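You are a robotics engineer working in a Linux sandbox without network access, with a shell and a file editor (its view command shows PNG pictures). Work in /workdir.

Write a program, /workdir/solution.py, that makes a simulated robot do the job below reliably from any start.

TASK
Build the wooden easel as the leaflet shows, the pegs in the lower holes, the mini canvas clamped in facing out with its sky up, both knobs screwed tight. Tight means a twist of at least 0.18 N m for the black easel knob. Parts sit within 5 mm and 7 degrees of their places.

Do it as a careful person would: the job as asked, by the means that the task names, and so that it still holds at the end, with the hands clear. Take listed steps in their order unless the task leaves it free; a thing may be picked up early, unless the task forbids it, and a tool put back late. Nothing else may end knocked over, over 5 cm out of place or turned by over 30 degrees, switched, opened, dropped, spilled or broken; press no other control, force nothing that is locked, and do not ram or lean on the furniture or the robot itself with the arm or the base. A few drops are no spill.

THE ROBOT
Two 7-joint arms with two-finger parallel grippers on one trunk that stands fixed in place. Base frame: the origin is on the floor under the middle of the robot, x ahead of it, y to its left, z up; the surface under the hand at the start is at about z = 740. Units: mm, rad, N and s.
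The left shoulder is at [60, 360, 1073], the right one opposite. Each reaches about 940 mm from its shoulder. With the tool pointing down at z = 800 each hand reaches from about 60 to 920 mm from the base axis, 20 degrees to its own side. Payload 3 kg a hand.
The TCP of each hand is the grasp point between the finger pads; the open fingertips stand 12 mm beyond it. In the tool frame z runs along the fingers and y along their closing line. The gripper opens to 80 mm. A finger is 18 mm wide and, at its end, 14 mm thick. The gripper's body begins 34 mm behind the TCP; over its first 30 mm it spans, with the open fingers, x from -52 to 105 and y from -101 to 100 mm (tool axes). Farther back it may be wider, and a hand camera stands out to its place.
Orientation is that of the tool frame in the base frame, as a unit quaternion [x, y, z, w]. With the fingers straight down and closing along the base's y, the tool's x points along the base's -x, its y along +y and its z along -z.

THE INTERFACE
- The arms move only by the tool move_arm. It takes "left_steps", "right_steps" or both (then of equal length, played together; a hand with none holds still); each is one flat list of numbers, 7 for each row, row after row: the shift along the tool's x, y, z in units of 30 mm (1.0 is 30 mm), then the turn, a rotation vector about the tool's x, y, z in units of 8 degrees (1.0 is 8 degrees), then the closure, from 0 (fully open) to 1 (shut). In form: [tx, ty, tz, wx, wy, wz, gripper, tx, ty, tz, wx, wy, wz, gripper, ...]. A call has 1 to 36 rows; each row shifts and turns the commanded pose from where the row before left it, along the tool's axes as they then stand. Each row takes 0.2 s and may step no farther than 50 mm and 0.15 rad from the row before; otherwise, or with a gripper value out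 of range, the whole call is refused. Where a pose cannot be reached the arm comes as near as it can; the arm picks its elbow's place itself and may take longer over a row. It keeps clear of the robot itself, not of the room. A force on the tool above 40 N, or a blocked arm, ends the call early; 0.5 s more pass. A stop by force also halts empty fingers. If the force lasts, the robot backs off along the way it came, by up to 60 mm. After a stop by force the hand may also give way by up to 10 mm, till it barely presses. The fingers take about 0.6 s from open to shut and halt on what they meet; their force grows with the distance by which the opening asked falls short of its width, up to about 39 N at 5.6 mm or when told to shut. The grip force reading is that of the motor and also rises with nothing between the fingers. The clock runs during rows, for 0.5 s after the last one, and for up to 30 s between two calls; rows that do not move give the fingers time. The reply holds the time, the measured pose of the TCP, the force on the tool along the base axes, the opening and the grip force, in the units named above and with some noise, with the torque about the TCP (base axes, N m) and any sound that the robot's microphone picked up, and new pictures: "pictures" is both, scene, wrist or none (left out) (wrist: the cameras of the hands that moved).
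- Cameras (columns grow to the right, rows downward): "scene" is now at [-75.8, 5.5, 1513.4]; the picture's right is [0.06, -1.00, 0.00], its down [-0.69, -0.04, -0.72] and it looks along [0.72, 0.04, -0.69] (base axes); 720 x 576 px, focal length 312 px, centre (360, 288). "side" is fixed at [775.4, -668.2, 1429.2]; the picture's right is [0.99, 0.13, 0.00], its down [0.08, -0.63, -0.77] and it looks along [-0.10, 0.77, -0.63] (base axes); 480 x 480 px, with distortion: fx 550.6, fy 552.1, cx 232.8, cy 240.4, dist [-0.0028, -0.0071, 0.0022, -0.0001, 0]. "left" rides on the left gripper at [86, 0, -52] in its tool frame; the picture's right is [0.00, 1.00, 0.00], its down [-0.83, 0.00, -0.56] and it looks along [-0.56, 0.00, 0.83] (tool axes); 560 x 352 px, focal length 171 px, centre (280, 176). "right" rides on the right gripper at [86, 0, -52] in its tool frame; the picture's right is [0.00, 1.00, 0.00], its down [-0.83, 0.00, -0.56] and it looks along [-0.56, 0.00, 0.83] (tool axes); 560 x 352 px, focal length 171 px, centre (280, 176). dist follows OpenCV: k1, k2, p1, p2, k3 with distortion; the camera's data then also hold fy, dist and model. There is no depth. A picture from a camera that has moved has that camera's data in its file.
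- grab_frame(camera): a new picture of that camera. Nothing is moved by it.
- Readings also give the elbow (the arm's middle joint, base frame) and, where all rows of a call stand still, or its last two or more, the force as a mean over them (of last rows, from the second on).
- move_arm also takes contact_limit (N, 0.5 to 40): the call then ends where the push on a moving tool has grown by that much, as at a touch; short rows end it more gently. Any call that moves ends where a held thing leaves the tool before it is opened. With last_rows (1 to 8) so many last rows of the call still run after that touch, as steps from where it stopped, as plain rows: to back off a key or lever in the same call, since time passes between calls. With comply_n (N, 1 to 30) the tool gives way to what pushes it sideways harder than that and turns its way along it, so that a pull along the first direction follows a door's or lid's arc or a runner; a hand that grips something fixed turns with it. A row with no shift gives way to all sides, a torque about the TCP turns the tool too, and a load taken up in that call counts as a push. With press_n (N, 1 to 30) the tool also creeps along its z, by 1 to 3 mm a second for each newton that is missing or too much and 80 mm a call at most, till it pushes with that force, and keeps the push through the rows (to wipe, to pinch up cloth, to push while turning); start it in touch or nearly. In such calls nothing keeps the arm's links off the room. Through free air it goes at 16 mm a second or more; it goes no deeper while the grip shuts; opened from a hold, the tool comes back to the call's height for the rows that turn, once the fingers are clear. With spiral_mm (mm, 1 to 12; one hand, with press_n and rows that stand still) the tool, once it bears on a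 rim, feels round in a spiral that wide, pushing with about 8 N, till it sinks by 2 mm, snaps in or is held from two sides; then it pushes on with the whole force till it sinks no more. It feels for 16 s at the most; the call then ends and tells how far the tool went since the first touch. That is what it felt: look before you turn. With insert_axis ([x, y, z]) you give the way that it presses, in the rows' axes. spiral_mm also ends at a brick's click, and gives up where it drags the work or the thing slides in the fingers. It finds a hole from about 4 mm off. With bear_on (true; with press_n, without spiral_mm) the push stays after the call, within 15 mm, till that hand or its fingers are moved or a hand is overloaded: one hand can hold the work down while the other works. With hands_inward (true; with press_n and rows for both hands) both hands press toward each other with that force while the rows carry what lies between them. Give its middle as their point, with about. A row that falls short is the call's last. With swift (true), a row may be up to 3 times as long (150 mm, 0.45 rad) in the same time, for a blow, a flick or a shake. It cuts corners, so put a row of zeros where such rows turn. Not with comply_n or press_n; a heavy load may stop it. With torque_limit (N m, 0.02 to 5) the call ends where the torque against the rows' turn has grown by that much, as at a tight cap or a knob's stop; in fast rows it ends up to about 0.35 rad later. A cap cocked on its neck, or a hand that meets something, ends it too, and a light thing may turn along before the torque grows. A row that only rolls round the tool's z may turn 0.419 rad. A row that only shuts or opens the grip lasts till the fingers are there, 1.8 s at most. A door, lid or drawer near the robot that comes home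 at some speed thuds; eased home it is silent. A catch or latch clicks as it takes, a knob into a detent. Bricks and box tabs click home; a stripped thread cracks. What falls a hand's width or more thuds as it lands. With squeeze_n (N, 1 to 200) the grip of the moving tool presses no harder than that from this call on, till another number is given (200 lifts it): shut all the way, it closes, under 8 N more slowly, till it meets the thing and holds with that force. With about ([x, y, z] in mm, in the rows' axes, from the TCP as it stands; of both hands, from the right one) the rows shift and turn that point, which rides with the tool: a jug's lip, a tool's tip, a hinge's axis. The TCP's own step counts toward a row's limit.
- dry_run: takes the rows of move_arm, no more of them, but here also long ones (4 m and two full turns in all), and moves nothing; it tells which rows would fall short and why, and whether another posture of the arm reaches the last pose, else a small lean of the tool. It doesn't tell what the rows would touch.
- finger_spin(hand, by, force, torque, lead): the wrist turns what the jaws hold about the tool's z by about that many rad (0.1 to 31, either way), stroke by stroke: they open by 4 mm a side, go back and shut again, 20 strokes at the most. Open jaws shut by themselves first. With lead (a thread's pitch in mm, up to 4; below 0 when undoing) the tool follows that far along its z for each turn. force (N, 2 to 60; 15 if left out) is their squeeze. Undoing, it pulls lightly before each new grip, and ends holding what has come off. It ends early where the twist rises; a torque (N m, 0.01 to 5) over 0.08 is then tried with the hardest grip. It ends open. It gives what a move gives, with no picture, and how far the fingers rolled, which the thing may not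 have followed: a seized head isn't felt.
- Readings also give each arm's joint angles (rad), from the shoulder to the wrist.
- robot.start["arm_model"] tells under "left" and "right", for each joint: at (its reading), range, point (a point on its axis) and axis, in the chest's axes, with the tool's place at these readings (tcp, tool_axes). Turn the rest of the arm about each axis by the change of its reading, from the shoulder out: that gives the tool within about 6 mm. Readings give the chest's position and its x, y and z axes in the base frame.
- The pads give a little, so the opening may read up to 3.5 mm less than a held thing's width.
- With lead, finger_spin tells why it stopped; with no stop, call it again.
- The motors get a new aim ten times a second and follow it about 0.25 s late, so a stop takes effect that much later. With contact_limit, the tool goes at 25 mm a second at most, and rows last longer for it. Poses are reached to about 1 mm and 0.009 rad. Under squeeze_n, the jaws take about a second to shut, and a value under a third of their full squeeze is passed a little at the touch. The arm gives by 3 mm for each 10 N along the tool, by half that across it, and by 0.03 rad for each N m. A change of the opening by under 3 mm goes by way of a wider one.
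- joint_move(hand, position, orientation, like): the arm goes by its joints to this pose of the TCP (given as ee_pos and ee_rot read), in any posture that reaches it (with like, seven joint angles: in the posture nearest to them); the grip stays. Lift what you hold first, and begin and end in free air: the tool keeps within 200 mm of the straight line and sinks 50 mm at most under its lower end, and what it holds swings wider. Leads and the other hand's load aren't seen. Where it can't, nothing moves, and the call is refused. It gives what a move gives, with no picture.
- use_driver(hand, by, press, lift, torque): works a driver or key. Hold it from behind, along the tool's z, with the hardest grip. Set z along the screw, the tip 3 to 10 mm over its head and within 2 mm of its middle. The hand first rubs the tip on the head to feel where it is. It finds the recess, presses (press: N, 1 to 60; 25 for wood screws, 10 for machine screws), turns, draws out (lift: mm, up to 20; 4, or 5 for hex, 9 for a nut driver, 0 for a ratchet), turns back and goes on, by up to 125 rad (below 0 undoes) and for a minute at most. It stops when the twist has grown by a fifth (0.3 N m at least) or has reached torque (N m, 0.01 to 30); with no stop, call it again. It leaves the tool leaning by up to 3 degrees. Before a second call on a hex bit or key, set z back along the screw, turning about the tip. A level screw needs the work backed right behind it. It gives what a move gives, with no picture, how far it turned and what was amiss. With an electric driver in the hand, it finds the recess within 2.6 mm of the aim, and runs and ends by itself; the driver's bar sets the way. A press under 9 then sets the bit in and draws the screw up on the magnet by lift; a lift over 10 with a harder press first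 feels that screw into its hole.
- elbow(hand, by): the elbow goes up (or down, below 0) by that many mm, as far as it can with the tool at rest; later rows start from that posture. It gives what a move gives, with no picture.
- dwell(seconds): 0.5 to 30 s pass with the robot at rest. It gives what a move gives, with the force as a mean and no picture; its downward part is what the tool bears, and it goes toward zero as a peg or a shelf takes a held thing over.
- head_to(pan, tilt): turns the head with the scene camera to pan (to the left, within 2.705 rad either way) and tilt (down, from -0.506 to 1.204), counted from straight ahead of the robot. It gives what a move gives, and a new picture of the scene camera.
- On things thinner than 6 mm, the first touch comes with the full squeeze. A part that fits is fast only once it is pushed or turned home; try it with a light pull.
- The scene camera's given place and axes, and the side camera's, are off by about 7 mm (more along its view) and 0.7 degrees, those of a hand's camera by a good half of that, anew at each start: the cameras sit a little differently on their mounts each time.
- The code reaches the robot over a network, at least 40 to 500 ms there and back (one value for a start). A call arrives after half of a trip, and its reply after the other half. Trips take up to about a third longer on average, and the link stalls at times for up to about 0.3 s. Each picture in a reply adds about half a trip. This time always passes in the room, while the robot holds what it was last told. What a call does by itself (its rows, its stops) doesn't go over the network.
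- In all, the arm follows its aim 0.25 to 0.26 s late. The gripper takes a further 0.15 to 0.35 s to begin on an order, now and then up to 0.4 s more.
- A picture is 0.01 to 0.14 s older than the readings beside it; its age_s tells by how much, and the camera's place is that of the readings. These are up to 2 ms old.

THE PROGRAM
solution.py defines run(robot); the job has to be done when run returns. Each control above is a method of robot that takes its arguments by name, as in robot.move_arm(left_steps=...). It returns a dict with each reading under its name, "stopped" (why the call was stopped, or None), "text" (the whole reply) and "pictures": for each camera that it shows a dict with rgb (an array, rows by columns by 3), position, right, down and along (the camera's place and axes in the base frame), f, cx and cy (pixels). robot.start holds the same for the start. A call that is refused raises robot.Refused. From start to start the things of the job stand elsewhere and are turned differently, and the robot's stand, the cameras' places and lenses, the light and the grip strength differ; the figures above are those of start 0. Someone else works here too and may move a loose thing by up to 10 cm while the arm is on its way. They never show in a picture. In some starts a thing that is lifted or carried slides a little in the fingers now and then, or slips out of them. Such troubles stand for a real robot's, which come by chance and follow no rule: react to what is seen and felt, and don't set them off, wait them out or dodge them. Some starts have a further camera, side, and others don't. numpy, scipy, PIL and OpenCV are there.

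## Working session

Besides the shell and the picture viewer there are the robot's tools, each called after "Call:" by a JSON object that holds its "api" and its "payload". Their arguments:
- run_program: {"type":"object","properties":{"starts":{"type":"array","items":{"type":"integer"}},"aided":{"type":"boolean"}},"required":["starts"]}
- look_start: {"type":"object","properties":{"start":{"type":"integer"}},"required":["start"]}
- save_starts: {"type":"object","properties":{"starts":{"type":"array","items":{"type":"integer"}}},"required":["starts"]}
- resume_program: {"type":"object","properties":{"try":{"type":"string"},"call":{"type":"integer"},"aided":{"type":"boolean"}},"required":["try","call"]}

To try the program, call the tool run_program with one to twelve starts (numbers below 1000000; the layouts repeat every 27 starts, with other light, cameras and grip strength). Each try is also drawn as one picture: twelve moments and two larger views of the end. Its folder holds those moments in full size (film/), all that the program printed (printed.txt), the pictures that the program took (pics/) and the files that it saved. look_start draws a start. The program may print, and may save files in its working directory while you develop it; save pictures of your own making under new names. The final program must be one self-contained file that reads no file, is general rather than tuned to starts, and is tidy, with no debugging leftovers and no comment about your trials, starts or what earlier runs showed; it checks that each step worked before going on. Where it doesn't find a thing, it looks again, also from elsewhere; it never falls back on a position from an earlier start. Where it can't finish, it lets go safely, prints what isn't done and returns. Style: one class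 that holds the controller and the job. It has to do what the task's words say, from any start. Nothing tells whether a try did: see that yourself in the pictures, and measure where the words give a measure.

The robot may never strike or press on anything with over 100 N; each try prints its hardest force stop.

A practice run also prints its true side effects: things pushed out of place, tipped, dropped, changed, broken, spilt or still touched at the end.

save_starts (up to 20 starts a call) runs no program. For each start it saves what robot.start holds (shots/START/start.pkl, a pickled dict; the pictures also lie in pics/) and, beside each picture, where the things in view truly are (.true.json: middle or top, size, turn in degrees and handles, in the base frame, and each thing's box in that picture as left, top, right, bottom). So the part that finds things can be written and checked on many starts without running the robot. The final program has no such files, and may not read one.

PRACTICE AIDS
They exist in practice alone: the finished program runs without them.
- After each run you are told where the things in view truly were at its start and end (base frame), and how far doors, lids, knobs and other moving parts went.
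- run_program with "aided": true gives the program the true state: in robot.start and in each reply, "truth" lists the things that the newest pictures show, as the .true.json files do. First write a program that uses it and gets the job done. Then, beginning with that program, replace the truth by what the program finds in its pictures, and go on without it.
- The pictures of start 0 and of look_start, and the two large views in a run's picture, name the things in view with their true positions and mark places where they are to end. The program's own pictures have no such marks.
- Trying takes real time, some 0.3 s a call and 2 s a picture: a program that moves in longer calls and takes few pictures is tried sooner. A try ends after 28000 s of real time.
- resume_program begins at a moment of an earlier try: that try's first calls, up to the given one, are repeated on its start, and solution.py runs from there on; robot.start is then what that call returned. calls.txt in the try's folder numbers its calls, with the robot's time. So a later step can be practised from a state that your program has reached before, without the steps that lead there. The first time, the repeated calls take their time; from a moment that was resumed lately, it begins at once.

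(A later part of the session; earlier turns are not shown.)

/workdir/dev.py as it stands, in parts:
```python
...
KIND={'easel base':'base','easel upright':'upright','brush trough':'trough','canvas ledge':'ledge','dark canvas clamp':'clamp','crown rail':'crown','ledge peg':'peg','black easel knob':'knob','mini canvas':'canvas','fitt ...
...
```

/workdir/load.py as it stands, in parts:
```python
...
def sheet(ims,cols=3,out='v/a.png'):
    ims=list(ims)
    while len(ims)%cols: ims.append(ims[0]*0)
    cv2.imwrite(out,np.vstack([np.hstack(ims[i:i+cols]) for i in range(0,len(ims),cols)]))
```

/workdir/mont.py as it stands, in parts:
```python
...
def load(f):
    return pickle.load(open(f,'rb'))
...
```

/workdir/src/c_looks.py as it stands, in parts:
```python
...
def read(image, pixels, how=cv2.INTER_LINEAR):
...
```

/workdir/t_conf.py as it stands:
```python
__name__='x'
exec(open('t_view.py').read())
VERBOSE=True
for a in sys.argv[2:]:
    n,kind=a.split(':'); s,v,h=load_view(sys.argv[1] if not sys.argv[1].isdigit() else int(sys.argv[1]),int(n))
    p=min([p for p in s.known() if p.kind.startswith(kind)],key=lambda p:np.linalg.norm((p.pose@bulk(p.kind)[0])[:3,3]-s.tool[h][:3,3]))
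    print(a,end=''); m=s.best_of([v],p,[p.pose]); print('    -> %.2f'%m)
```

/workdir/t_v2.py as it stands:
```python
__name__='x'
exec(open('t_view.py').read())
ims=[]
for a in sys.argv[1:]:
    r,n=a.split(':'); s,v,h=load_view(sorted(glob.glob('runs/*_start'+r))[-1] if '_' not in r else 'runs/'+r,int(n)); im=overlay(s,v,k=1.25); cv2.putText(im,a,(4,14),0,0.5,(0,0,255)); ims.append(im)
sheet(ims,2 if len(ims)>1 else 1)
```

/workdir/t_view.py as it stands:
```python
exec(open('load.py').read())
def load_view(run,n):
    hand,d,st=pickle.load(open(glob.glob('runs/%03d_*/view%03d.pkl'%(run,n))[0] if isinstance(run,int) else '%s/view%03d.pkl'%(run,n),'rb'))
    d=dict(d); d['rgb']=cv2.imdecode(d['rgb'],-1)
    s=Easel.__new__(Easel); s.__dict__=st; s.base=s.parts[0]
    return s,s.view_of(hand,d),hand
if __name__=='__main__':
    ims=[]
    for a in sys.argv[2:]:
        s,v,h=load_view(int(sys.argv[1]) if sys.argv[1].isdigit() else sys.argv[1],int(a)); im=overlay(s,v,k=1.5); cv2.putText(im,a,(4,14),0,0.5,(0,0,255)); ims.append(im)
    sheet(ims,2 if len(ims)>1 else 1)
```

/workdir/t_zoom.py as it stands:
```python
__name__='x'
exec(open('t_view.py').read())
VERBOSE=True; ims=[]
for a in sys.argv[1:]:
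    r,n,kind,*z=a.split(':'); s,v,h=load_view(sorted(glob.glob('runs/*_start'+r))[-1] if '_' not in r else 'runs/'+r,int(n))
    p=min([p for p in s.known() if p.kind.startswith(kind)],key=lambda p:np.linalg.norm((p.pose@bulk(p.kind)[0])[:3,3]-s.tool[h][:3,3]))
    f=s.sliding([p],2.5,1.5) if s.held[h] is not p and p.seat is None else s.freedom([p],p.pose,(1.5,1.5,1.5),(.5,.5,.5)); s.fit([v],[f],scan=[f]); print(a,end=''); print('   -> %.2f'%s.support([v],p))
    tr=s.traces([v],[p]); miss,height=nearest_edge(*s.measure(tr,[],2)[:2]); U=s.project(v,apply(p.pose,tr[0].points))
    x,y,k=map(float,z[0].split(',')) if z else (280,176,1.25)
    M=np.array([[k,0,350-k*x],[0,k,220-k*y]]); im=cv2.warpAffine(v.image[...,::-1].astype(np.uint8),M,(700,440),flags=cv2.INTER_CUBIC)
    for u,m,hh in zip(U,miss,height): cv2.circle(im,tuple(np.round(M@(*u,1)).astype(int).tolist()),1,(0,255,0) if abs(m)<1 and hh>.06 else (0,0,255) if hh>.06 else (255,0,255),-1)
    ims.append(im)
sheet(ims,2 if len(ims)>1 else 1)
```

```bash
cd /workdir; export OMP_NUM_THREADS=1 OPENBLAS_NUM_THREADS=1
for s in 81 83 87 89; do grep "^survey\|TROUBLE" runs/030_start$s/log.txt | cut -c1-22 | tr '\n' ' ' | sed 's/TROUBLE/T/g; s/survey/S/g' | cut -c1-400; ls runs/030_start$s/view*| tail -1; done; python - <<'E'
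__name__='x'
exec(open('t_view.py').read())
ims=[]
for r,n in((87,0),(81,0),(83,0),(89,0)):
    N=len(glob.glob('runs/030_start%d/view*'%r)); tr={}
    for n in range(N-12,N+1):
        hand,d,st=pickle.load(open('runs/030_start%d/view%03d.pkl'%(r,n),'rb'))
        tr.update({(t['name'],tuple(t['centre'])):t for t in st['truth']})
    print(r,N,[(KIND[t['name']],t['centre'],t['yaw'],t['tilt']) for t in tr.values() if t['name'] in KIND and KIND[t['name']] in('clamp','canvas') or r==83 and 'peg' in t['name']])
for r,n in((87,-2),(81,-1),(81,-5),(83,-10)):
    N=len(glob.glob('runs/030_start%d/view*'%r)); hand,d,st=pickle.load(open('runs/030_start%d/view%03d.pkl'%(r,N+n),'rb')); ims.append(cv2.imdecode(d['rgb'],-1)[...,::-1])
sheet(ims,2)
E
```

```text
S c28 t51 cpu37 v T c633 the clamp T c634 the left  T c635 the left  T c636 the left  S c661 t1026 cpu9 T c661 no hand g T c661 the left  T c661 the left  T c661 the left  S c688 t1090 cpu4 T c688 no hand g T c688 the left  T c688 the left  T c688 the left  S c714 t1146 cpu4 T c714 no hand g T c714 the left  T c714 the left  T c714 the left  S c742 t1205 cpu4 T c742 no hand g T c742 the left  T c7
runs/030_start81/view132.pkl
S c29 t51 cpu38 v T c61 the peg sl S c92 t213 cpu3 v T c234 the peg s S c263 t524 cpu2  T c287 the peg i S c313 t618 cpu2  T c313 no hand g S c338 t674 cpu3  T c338 the peg i S c363 t726 cpu4  T c363 the peg i S c389 t779 cpu2  T c389 the peg i S c415 t830 cpu3  
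runs/030_start83/view128.pkl
S c29 t55 cpu36 v T c633 the clamp S c660 t1087 cpu3 T c660 the clamp S c687 t1146 cpu3 T c687 the clamp S c715 t1203 cpu3 T c715 the clamp S c743 t1259 cpu4 T c743 the clamp S c771 t1317 cpu3 
runs/030_start87/view135.pkl
S c29 t64 cpu37 v T c57 the uprigh S c89 t231 cpu6 v T c109 the base  S c138 t360 cpu4  T c189 the uprig S c220 t578 cpu6  T c257 the left  T c257 the left  T c257 the left  T c257 the left  S c279 t735 cpu2  T c337 the peg s S c368 t937 cpu3  T c515 the ledge S c544 t1274 cpu3 T c910 the clamp S c938 t1970 cpu2 T c941 the clamp S c969 t2053 cpu3 T c971 the clamp S c1000 t2132 cpu T c1002 the clam
runs/030_start89/view216.pkl
87 135 [('clamp', [680.0, -1.0, 784.0], -103.0, 90), ('canvas', [624.0, -10.0, 915.0], -90.0, 10)]
81 132 [('clamp', [960.0, 254.0, 758.0], 125.0, 15), ('canvas', [617.0, -354.0, 774.0], -39.0, 115)]
83 128 [('peg', [624.0, -100.0, 829.0], -163.0, 83), ('peg', [601.0, 142.0, 747.0], 168.0, 90), ('clamp', [784.0, 244.0, 751.0], -86.0, 0), ('canvas', [797.0, -249.0, 815.0], -123.0, 0)]
89 216 [('clamp', [586.0, 639.0, 751.0], 6.0, 180), ('canvas', [626.0, -11.0, 915.0], -91.0, 10)]
```

View /workdir/v/a.png

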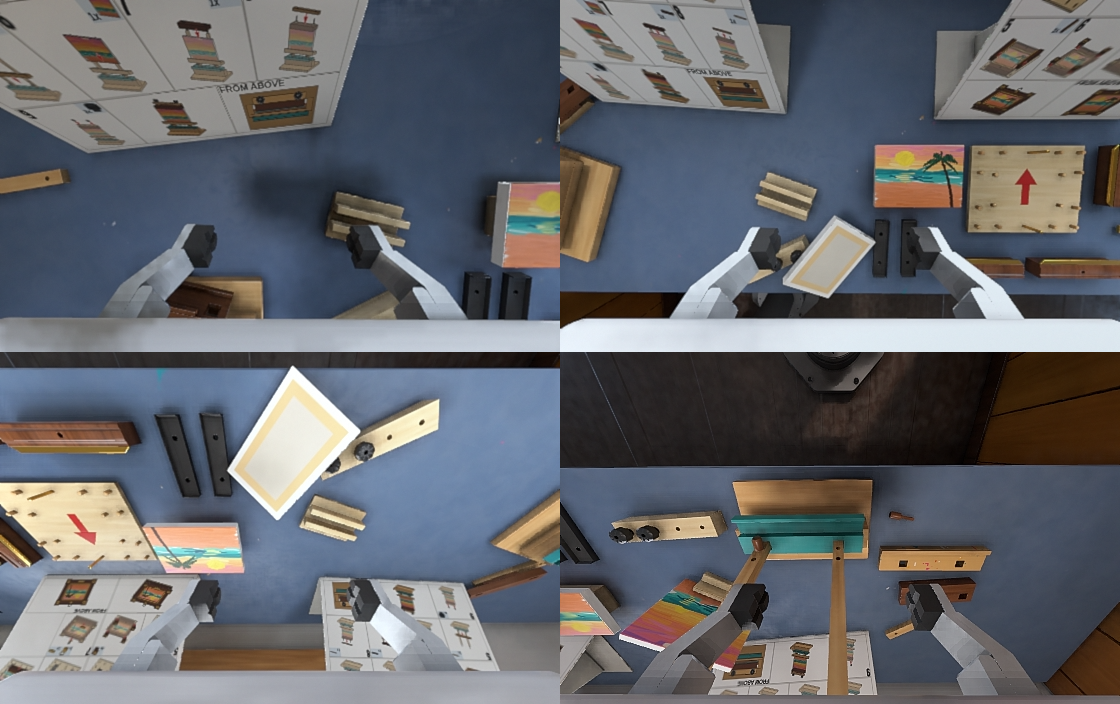

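```bash
cd /workdir; wc -l src/*.py dev.py x_log.py; cat b.sh
```

```text
  239 src/a_math.py
  217 src/b_parts.py
  121 src/c_looks.py
  324 src/m_motion.py
  334 src/n_vision.py
  462 src/s_job.py
   20 dev.py
   71 x_log.py
 1788 total
cat src/*.py dev.py "$@" > solution.py
```

```bash
cd /workdir; cat src/a_math.py src/b_parts.py
```

```text
import copy
import itertools
from types import SimpleNamespace

import cv2
import numpy as np
from scipy.spatial.transform import Rotation

# ---------------------------------------------------------------- poses (4 x 4, mm)

X, Y, Z = np.eye(3)


def unit(v):
    v = np.asarray(v, float)
    return v / np.linalg.norm(v, axis=-1, keepdims=True)


def pose(position=(0, 0, 0), rotation=np.eye(3)):
    T = np.eye(4)
    T[:3, :3], T[:3, 3] = rotation, position
    return T


def shift(x=0, y=0, z=0):
    return pose((x, y, z))


def turn(axis, degrees):
    return pose(rotation=Rotation.from_rotvec(unit(axis) * np.radians(degrees)).as_matrix())


def twist(v):
    """The pose given by a shift and a rotation vector."""
    return pose(v[:3], Rotation.from_rotvec(v[3:]).as_matrix())


def rigid(T):
    """T without the rounding errors that pile up in its axes."""
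    left, _, right = np.linalg.svd(T[:3, :3])
    return pose(T[:3, 3], left @ right)


def inverse(T):
    return pose(-T[:3, :3].T @ T[:3, 3], T[:3, :3].T)


def apply(T, points):
    return np.asarray(points, float) @ T[:3, :3].T + T[:3, 3]


def moved(T, by):
    """T shifted along the base axes."""
    return pose(T[:3, 3] + by, T[:3, :3])


def rotvec(R):
    return Rotation.from_matrix(R).as_rotvec()


def turn_error(R):
    """Rotation vectors of many turns at once, for turns that are not near a half turn."""
    axes = (R - R.transpose(0, 2, 1))[:, (2, 0, 1), (1, 2, 0)]
    sines = np.linalg.norm(axes, axis=1) + 1e-12
    return axes * (np.arctan2(sines, np.einsum('nii->n', R) - 1) / sines)[:, None]


def apart(A, B):
    """Distance (mm) and angle (degrees) between two poses."""
    angle = 2 * np.arcsin(min(1, np.linalg.norm(A[:3, :3] - B[:3, :3]) / 8 ** 0.5))
    return np.linalg.norm(A[:3, 3] - B[:3, 3]), np.degrees(angle)


def heading(T):
    return np.degrees(np.arctan2(T[1, 0], T[0, 0]))


def between(A, B, step, degrees):
    """Evenly spaced poses from just after A up to B."""
    distance, angle = apart(A, B)
    n = int(max(1, np.ceil(distance / step), np.ceil(angle / degrees)))
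    shares = np.arange(1, n + 1)[:, None] / n
    turns = Rotation.from_rotvec(shares * rotvec(A[:3, :3].T @ B[:3, :3])).as_matrix()
    return list(map(pose, A[:3, 3] + shares * (B[:3, 3] - A[:3, 3]), A[:3, :3] @ turns))


def through(corners, step, degrees):
    """Evenly spaced poses from just after the first corner through all the others."""
    return [T for A, B in zip(corners, corners[1:]) if max(apart(A, B)) > 0.01
            for T in between(A, B, step, degrees)] or [corners[-1]]


DOWN = turn(Y, 180)     # the tool with its fingers straight down


# ---------------------------------------------------------------- boxes

def box(low, high, frame=np.eye(4)):
    """A box as its middle's pose and its half sizes."""
    low, high = np.array(low, float), np.array(high, float)
    return frame @ pose((low + high) / 2), np.abs(high - low) / 2


def placed(T, boxes):
    return [(T @ middle, half) for middle, half in boxes]


def box_gaps(A, a, B, b):
    """Gaps between pairs of boxes along their best separating axis."""
    R = np.einsum('nji,njk->nik', A[:, :3, :3], B[:, :3, :3])
    t = np.einsum('nji,nj->ni', A[:, :3, :3], B[:, :3, 3] - A[:, :3, 3])
    own = np.broadcast_to(np.eye(3), R.shape)
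    other = R.transpose(0, 2, 1)
    crossed = np.cross(own[:, :, None], other[:, None]).reshape(-1, 9, 3)
    axes = np.concatenate([own, other, crossed], 1)
    length = np.linalg.norm(axes, axis=2)
    gaps = (np.abs(axes @ t[..., None]) - np.abs(axes) @ a[..., None]
            - np.abs(axes @ R) @ b[..., None])[..., 0]
    return np.where(length > 1e-3, gaps / np.maximum(length, 1e-3), -np.inf).max(1)


def point_gaps(points, boxes):
    """Distances from points (..., 3) to each of the boxes."""
    B, half = map(np.array, zip(*boxes))
    origin = np.einsum('bji,bj->bi', B[:, :3, :3], B[:, :3, 3])
    x, y, z = (np.abs(points @ B[:, :3, i].T - origin[:, i]) - half[:, i] for i in range(3))
    outside = np.sqrt(np.maximum(x, 0) ** 2 + np.maximum(y, 0) ** 2 + np.maximum(z, 0) ** 2)
    return outside + np.minimum(np.maximum(np.maximum(x, y), z), 0)


def within(boxes, points, reach):
    """Those of the boxes that may come within reach of the points."""
    B, half = map(np.array, zip(*boxes))
    extent = (np.abs(B[:, :3, :3]) @ half[..., None])[..., 0] + reach
    points = points.reshape(-1, 3)
    near = ((B[:, :3, 3] + extent > points.min(0)) & (B[:, :3, 3] - extent < points.max(0))).all(1)
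    return list(itertools.compress(boxes, near))


def clearance(frames, body, obstacles, far=40.0):
    """For each of the frames, the least gap between the body's boxes and the obstacles."""
    frames = np.asarray(frames).reshape(-1, 4, 4)
    least = np.full(len(frames), float(far))
    A, a = map(np.array, zip(*body))
    A, radii = frames[:, None] @ A, np.linalg.norm(a, axis=1)
    obstacles = obstacles and within(obstacles, A[..., :3, 3], radii.max() + far)
    if obstacles:
        B, b = map(np.array, zip(*obstacles))
        k, i, j = np.nonzero(point_gaps(A[..., :3, 3], obstacles) - radii[:, None] < far)
        np.minimum.at(least, k, box_gaps(A[k, i], a[i], B[j], b[j]))
    return least


# ---------------------------------------------------------------- the arms

def arm_from_model(model, chest):
    axes = unit(model['axis']) @ chest[:3, :3].T
    low, high = np.array(model['range']).T
    return SimpleNamespace(
        at=np.array(model['at']), low=low, high=high, axes=axes,
        skew=np.array([np.cross(np.eye(3), axis) for axis in axes]),
        points=apply(chest, model['point']),
        tool=chest @ pose(model['tcp'], np.array(model['tool_axes']).T))


def forward(arm, Q):
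    """Tool poses, joint points and joint axes for the postures Q (n x 7)."""
    angle = (np.atleast_2d(Q) - arm.at)[..., None, None]
    steps = np.zeros(angle.shape[:2] + (4, 4))
    steps[..., :3, :3] = (np.eye(3) + np.sin(angle) * arm.skew
                          + (1 - np.cos(angle)) * (arm.skew @ arm.skew))
    steps[..., :3, 3] = arm.points - (steps[..., :3, :3] @ arm.points[..., None])[..., 0]
    steps[..., 3, 3] = 1
    for i in range(1, 7):
        steps[:, i] = steps[:, i - 1] @ steps[:, i]
    points = (steps[..., :3, :3] @ arm.points[..., None])[..., 0] + steps[..., :3, 3]
    axes = (steps[..., :3, :3] @ arm.axes[..., None])[..., 0]
    return steps[:, 6] @ arm.tool, points, axes


def joint_room(arm, Q):
    """How far the postures are from the nearest joint limit or from a stretched elbow."""
    room = np.minimum(Q - arm.low, arm.high - Q)
    return np.minimum(room.min(-1), Q[..., 3] - STRETCHED)


STRETCHED = 0.47    # the elbow's reading at which the arm is longest


def solve(arm, targets, Q, rounds=40, ease=0.0):
    """Damped least squares from the postures Q; ease pulls them away from the joint limits."""
    Q = np.array(np.atleast_2d(Q), float)
    targets = np.broadcast_to(targets, (len(Q), 4, 4))
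    low = np.where(np.arange(7) == 3, STRETCHED, arm.low)
    middle, span = (low + arm.high) / 2, (arm.high - low) / 2
    for i in range(rounds):
        tools, points, axes = forward(arm, Q)
        error = np.c_[(targets[:, :3, 3] - tools[:, :3, 3]) / 300,
                      turn_error(targets[:, :3, :3] @ tools[:, :3, :3].transpose(0, 2, 1))]
        reached = np.linalg.norm(error, axis=1) < 1.5e-3
        easing = ease and i < rounds - 10
        if reached.all() and not easing:
            break
        J = np.concatenate([np.cross(axes, tools[:, None, :3, 3] - points) / 300, axes], 2)
        pull = -ease * ((Q - middle) / span) ** 3 if easing else 0 * Q
        error = error - np.einsum('nij,ni->nj', J, pull)
        normal = J.transpose(0, 2, 1) @ J + 1e-3 * np.eye(6)
        step = pull + (J @ np.linalg.solve(normal, error[..., None]))[..., 0]
        step *= np.minimum(1, 0.4 / (np.abs(step).max(1, keepdims=True) + 1e-9))
        Q = np.clip(Q + step, low, arm.high)
    return Q, reached


def link_spheres(arm, Q):
    """Middles (n x m x 3) and radii of spheres that cover the arm up to the flange."""
    tools, points, axes = forward(arm, Q)
    shoulder, elbow, wrist, across = points[:, 1], points[:, 3], points[:, 5], axes[:, 5]
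    tcp, z = tools[:, :3, 3], tools[:, :3, 2]
    spheres = [(0.5 * (shoulder + elbow), 85), (elbow, 110)]
    spheres += [(wrist + t * (elbow - wrist), 85) for t in (0.75, 0.55)]
    spheres += [(wrist + t * (elbow - wrist) + side * across, 55)
                for t in (0.35, 0.17, 0) for side in (-75, 0, 75)]
    spheres += [(tcp - back * z, radius) for back, radius in ((135, 48), (165, 48), (200, 52), (240, 52))]
    return np.stack([s[0] for s in spheres], 1), np.array([s[1] for s in spheres], float)


def finger_boxes(opening):
    boxes = []
    for side in (1, -1):
        pad = opening / 2
        boxes.append(box((-9, side * pad, -6), (9, side * (pad + 14), 12)))
        boxes.append(box((-10, side * (pad + 1), -16), (10, side * (pad + 20), -6)))
        boxes.append(box((-10.5, side * (pad + 1), -34), (10.5, side * (pad + 26), -16)))
    return boxes


PALM = [box((-22, -102, -70), (22, 102, -34)), box((-32, -102, -112), (32, 102, -70)),
        box((76, -14, -88), (114, 14, -50)), box((25, -6, -100), (80, 6, -72)),
        box((-53, -14, -86), (-22, 14, -46)), box((-30, -90, -135), (30, 90, -105))]


# ---------------------------------------------------------------- the parts
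# Each part has its own frame: x along its length, its front towards -y, z = 0 at its foot.

RAIL = shift(0, 12, 56.4) @ turn(X, -10)    # the top of the base's rail; z runs up the uprights
SOCKET = 30.0                               # depth of the rail's sockets
SIDES = (60, -60)                           # where the uprights stand along the rail
PEG_HOLE = 62 - SOCKET                      # heights above the rail ...
LEDGE_SEAT = PEG_HOLE + 7
CANVAS_SEAT = LEDGE_SEAT + 16
CLAMP_SEAT = CANVAS_SEAT + 127 - 7
CROWN_SEAT = 236 - SOCKET
KNOB_SEAT = CROWN_SEAT + 12
STUD_TIP = 260 - SOCKET

BLOCKS = {
    'base': [box((-120, -80, 0), (120, 80, 16)), box((-110, -20, -44), (110, 20, 0), RAIL)],
    'upright': [box((-8, -8, 0), (8, 8, 230)), box((-5.5, -5.5, 0), (5.5, 5.5, 236))],
    'trough': [box((-100, -2, 0), (100, 34, 14)), box((-100, -34, 0), (100, 34, 4)),
               box((-100, -34, 0), (100, -28.5, 14))],
    'ledge': [box((-110, -26.5, 0), (110, 26.5, 16)), box((-110, -26.5, 0), (110, -18.5, 23))],
    'clamp': [box((-82, -26.5, 7), (82, 26.5, 23)), box((-82, -26.5, 0), (82, -18.5, 23))],
    'crown': [box((-85, -12, 0), (85, 12, 12))],
    'canvas': [box((-89, -8, 0), (89, 8, 127))],
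    'block': [box((-90, -20, 0), (90, 20, 32))],
    'stand': [box((-60, -40, 0), (60, 40, 12)), box((-60, 10, 0), (60, 20, 34)),
              box((-60, -20, 0), (60, -10, 34))],
    'peg': [], 'knob': [],
}
RODS = {    # radius, bottom and top of what is round about a part's z
    'upright': [(3, 236, 260)], 'peg': [(3, 0, 28), (7, 28, 48)], 'knob': [(7.5, 0, 6), (13.4, 6, 20)],
}
SOLIDS = {kind: boxes + [box((-r, -r, low), (r, r, high)) for r, low, high in RODS.get(kind, ())]
          for kind, boxes in BLOCKS.items()}
CORES = {kind: boxes + [box((-0.72 * r, -0.72 * r, low), (0.72 * r, 0.72 * r, high), turn(Z, angle))
                        for r, low, high in RODS.get(kind, ()) for angle in (0, 45)]
         for kind, boxes in BLOCKS.items()}


def bulk(kind):
    """The largest box of a part."""
    return max(CORES[kind], key=lambda solid: solid[1].prod())


def loop(points):
    points = np.array(points, float)
    return list(zip(points, np.roll(points, -1, 0)))


def loft(*loops):
    """The edges of polygons with equally many corners, and those that join them."""
    joins = [pair for a, b in zip(loops, loops[1:]) for pair in zip(np.array(a), np.array(b))]
    return sum(map(loop, loops), joins)


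def profile(length, corners):
    return loft(*[[(x, y, z) for y, z in corners] for x in (-length / 2, length / 2)])


def slab(length, width, height):
    return profile(length, [(-width / 2, 0), (width / 2, 0), (width / 2, height), (-width / 2, height)])


def square(size, x, y, z):
    return [(x + a * size / 2, y + b * size / 2, z) for a, b in ((1, 1), (-1, 1), (-1, -1), (1, -1))]


def circle(radius, frame):
    angles = np.arange(12) * np.pi / 6
    return loop(apply(frame, 1.02 * radius * np.c_[np.cos(angles), np.sin(angles), 0 * angles]))


def slots(y, *heights):
    return [edge for x in SIDES for z in heights for edge in loop(square(17.5, x, y, z))]


EDGES = {
    'base': slab(240, 160, 16) + [apply(RAIL, edge) for edge in (
        profile(220, [(-20, -44.5), (20, -37.5), (20, 0), (-20, 0)])
        + loop(square(16.8, 60, 0, 0)) + loop(square(16.8, -60, 0, 0)))],
    'upright': loft(square(16, 0, 0, 0), square(16, 0, 0, 230), square(11, 0, 0, 236)) + [
        edge for y in (-8, 8) for z in (62, 84) for edge in circle(3.3, shift(0, y, z) @ turn(X, 90))],
    'trough': slots(16, 0, 14) + profile(200, [
        (-34, 0), (34, 0), (34, 14), (-2, 14), (-2, 4), (-28.5, 4), (-28.5, 14), (-34, 14)]),
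    'ledge': slots(9.5, 0, 16) + profile(220, [
        (-26.5, 0), (26.5, 0), (26.5, 16), (-18.5, 16), (-18.5, 23), (-26.5, 23)]),
    'clamp': slots(9.5, 7, 23) + profile(164, [
        (-26.5, 0), (-18.5, 0), (-18.5, 7), (26.5, 7), (26.5, 23), (-26.5, 23)]),
    'crown': slab(170, 24, 12) + [edge for x in SIDES for z in (0, 12) for edge in circle(4, shift(x, 0, z))],
    'canvas': slab(178, 16, 127),
    'block': slab(180, 40, 32) + circle(3.75, shift(-68, 0, 32)) + circle(3.75, shift(-23, 0, 32)),
    'stand': profile(120, [(-40, 0), (40, 0), (40, 12), (20, 12), (20, 34), (10, 34), (10, 12),
                           (-10, 12), (-10, 34), (-20, 34), (-20, 12), (-40, 12)]),
    'peg': [], 'knob': [],
}


def edge_points(kind, eye, spacing):
    """Points on a part's edges, as seen from eye, with the edges' directions."""
    edges = list(EDGES[kind])
    for radius, low, high in RODS.get(kind, ()):
        toward = np.degrees(np.arctan2(eye[1], eye[0]))
        aside = np.degrees(np.arccos(min(1, radius / np.hypot(*eye[:2]))))
        edges += [apply(turn(Z, toward + side * aside), [(radius, 0, low), (radius, 0, high)])
                  for side in (1, -1)]
        for z, faces in ((low, eye[2] < low), (high, eye[2] > high)):
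            edges += [(a, b) for a, b in circle(radius, shift(z=z))
                      if faces or (a + b)[:2] @ eye[:2] > 2 * radius ** 2]
    start, end = np.array(edges, float).transpose(1, 0, 2)
    counts = np.ceil(np.linalg.norm(end - start, axis=1) / spacing).astype(int)
    edge = np.repeat(np.arange(len(counts)), counts)
    along = (np.arange(len(edge)) - (np.cumsum(counts) - counts)[edge] + 0.5) / counts[edge]
    return start[edge] + along[:, None] * (end - start)[edge], unit(end - start)[edge]


def lattice(boxes, counts=(2, 2, 2), inset=0.0):
    """Points spread through the boxes; by default their corners."""
    grid = np.array(list(itertools.product(*[np.linspace(-1, 1, n) for n in counts])))
    return np.concatenate([apply(middle, grid * np.maximum(half - inset, 0)) for middle, half in boxes])


def grown(boxes, by):
    return [(middle, half + by) for middle, half in boxes]


def hidden(eye, points, boxes):
    """Whether one of the boxes lies between the eye and each of the points."""
    blocked = np.zeros(len(points), bool)
    for middle, half in boxes:
        origin = (eye - middle[:3, 3]) @ middle[:3, :3]
        rays = middle[:3, :3].T @ (points - eye).T + 1e-9
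        first, second = (-half - origin)[:, None] / rays, (half - origin)[:, None] / rays
        enter, leave = np.minimum(first, second).max(0), np.maximum(first, second).min(0)
        blocked |= (enter < leave) & (enter < 1) & (enter > 0)
    return blocked


# ---------------------------------------------------------------- the leaflet's steps

def leaflet_step(kind, seat, top, gate, feel, force, turns=(0,), aside=0):
    """A part's seat in the rail's frame. Along the seat's z, the part may first touch at the height
    top and is caught below the height gate; feel is the spacing of the search for that opening."""
    return SimpleNamespace(kind=kind, seat=seat, top=top, gate=gate, feel=feel, force=force,
                           turns=turns, aside=aside)


ROUND = range(0, 360, 30)
STEPS = [
    *[leaflet_step('upright', shift(x, 0, -SOCKET), SOCKET, 20, 2, 12, (0, 180)) for x in SIDES],
    leaflet_step('trough', shift(0, -16, 0), STUD_TIP, 194, 3, 6),
    *[leaflet_step('peg', shift(x, 20, PEG_HOLE) @ turn(X, 90), 28, 21, 1.5, 3, (90, 270)) for x in SIDES],
    leaflet_step('ledge', shift(0, -9.5, LEDGE_SEAT), STUD_TIP - LEDGE_SEAT, 194 - LEDGE_SEAT, 3, 6),
    leaflet_step('canvas', shift(0, -18, CANVAS_SEAT), 7, 3.5, 2, 4, aside=-15),
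    leaflet_step('clamp', shift(0, -9.5, CLAMP_SEAT), STUD_TIP - 7 - CLAMP_SEAT, 12, 3, 6),
    leaflet_step('crown', shift(0, 0, CROWN_SEAT), STUD_TIP - CROWN_SEAT, 17, 1.3, 6, (0, 180)),
    *[leaflet_step('knob', shift(x, 0, KNOB_SEAT), STUD_TIP - KNOB_SEAT, 8.5, 1.3, 3, ROUND) for x in SIDES],
]
FEELING = [(0, 0)] + [(r * np.cos(a), r * np.sin(a)) for r, n in ((1, 6), (2, 12))
                      for a in np.pi / 2 + np.arange(n) * 2 * np.pi / n]


def built(count):
    """The boxes, in the base's frame, of the parts that so many steps put on it."""
    return [solid for step in STEPS[:count] for solid in placed(RAIL @ step.seat, SOLIDS[step.kind])]


# ---------------------------------------------------------------- ways to take hold of the parts

def hold(pose, opening, width, cost, lift=45, mode='firm', fits=True):
    """The tool's pose in a part's frame; fits tells whether the part may be fitted from this grip."""
    return SimpleNamespace(pose=pose, opening=opening, width=width, cost=cost, lift=lift, mode=mode, fits=fits)


def from_above(x, y, floor, roll, tilt):
    """The tool, tilted about its closing line, with its fingertips just above the floor."""
    depth = 12 * np.cos(np.radians(tilt)) + 9 * abs(np.sin(np.radians(tilt)))
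    return shift(x, y, floor + depth + 1.4) @ DOWN @ turn(Z, roll) @ turn(Y, tilt)


def across(y, floor, opening, width, places, tilts, frame=np.eye(4), **more):
    """Grips across a part's width, at places along its length."""
    return [hold(frame @ from_above(x, y, floor, roll, tilt), opening, width, 0.6 * abs(x) + abs(tilt), **more)
            for x in places for roll in (0, 180) for tilt in tilts]


def pressing(top, y=0, frame=np.eye(4)):
    """Open fingertips on a part's top, to slide it over the table."""
    return [hold(frame @ shift(0, y, top) @ DOWN @ turn(Z, roll) @ turn(Y, sign * tilt)
                 @ shift(9 * sign * np.sign(tilt), 0, -12), 40, 40, tilt, 0, 'press')
            for roll in (90, -90) for tilt in (0, 20, 35, 50) for sign in {1, 1 - 2 * bool(tilt)}]


LYING = [turn(Z, roll) @ shift(-8, 0, 0) @ turn(Y, 90) for roll in (0, 90, 180, 270)]   # an upright's sides
GRIPS = {
    'base': across(0, -27, 62, 39.8, [0], (0, 20, -20, 35, -35), RAIL, lift=8),
    'upright': [hold(side @ from_above(-112, 0, 0, roll, tilt), opening, 15.3, cost + 10 * (tilt != 28), fits=tilt == 28)
                for side in LYING for opening, cost in ((30, 0), (22, 15))
                for roll, tilt in ((180, 28), (180, 0), (0, 0))],
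    'trough': across(-31.2, 4, 17, 5.3, (0, 20, -20), (0, 15, -15)),
    'ledge': across(-22.5, 16, 18, 8.8, (0, 20, -20), (0, 15, -15)),
    'clamp': across(0, 6, 64, 52.6, (0, 20, -20), (0, 15, -15, 30, -30)),
    'crown': across(0, 0, 38, 22.9, (0, 30, -30), (0, 20, -20, 35, -35)),
    'canvas': across(0, 107, 34, 15.7, (0, 30, -30), (0, 20, -20, 35, -35, 50, -50)),
    'peg': [hold(shift(z=42) @ DOWN @ turn(Y, tilt), 26, 13.2, abs(tilt))
            for tilt in (0, 15, -15, 30, -30, 45, 60, 75)],
    'knob': [hold(shift(z=16) @ DOWN, 40, 26.5, 0)],
}
SPINS = {'peg': range(0, 360, 15), 'knob': ROUND}    # turns about z that change nothing
DRAGS = {
    'base': [hold(RAIL @ shift(x, 0, -13) @ turn(X, 10 + lean) @ DOWN @ turn(Z, roll) @ turn(Y, tilt),
                  66, 42, 0.4 * abs(x) + abs(tilt) + 2 * abs(lean + 10), 0, 'soft')
             for x in (0, 45, -45, 90, -90) for roll in (0, 180) for tilt in (0, 25, -25, 45, -45)
             for lean in (-10, 5, 20, -25)],
    'upright': [each for side in LYING for each in pressing(16, 0, side @ shift(-115))],
    'trough': pressing(14, 10), 'ledge': pressing(16), 'clamp': pressing(23), 'crown': pressing(12),
}
```

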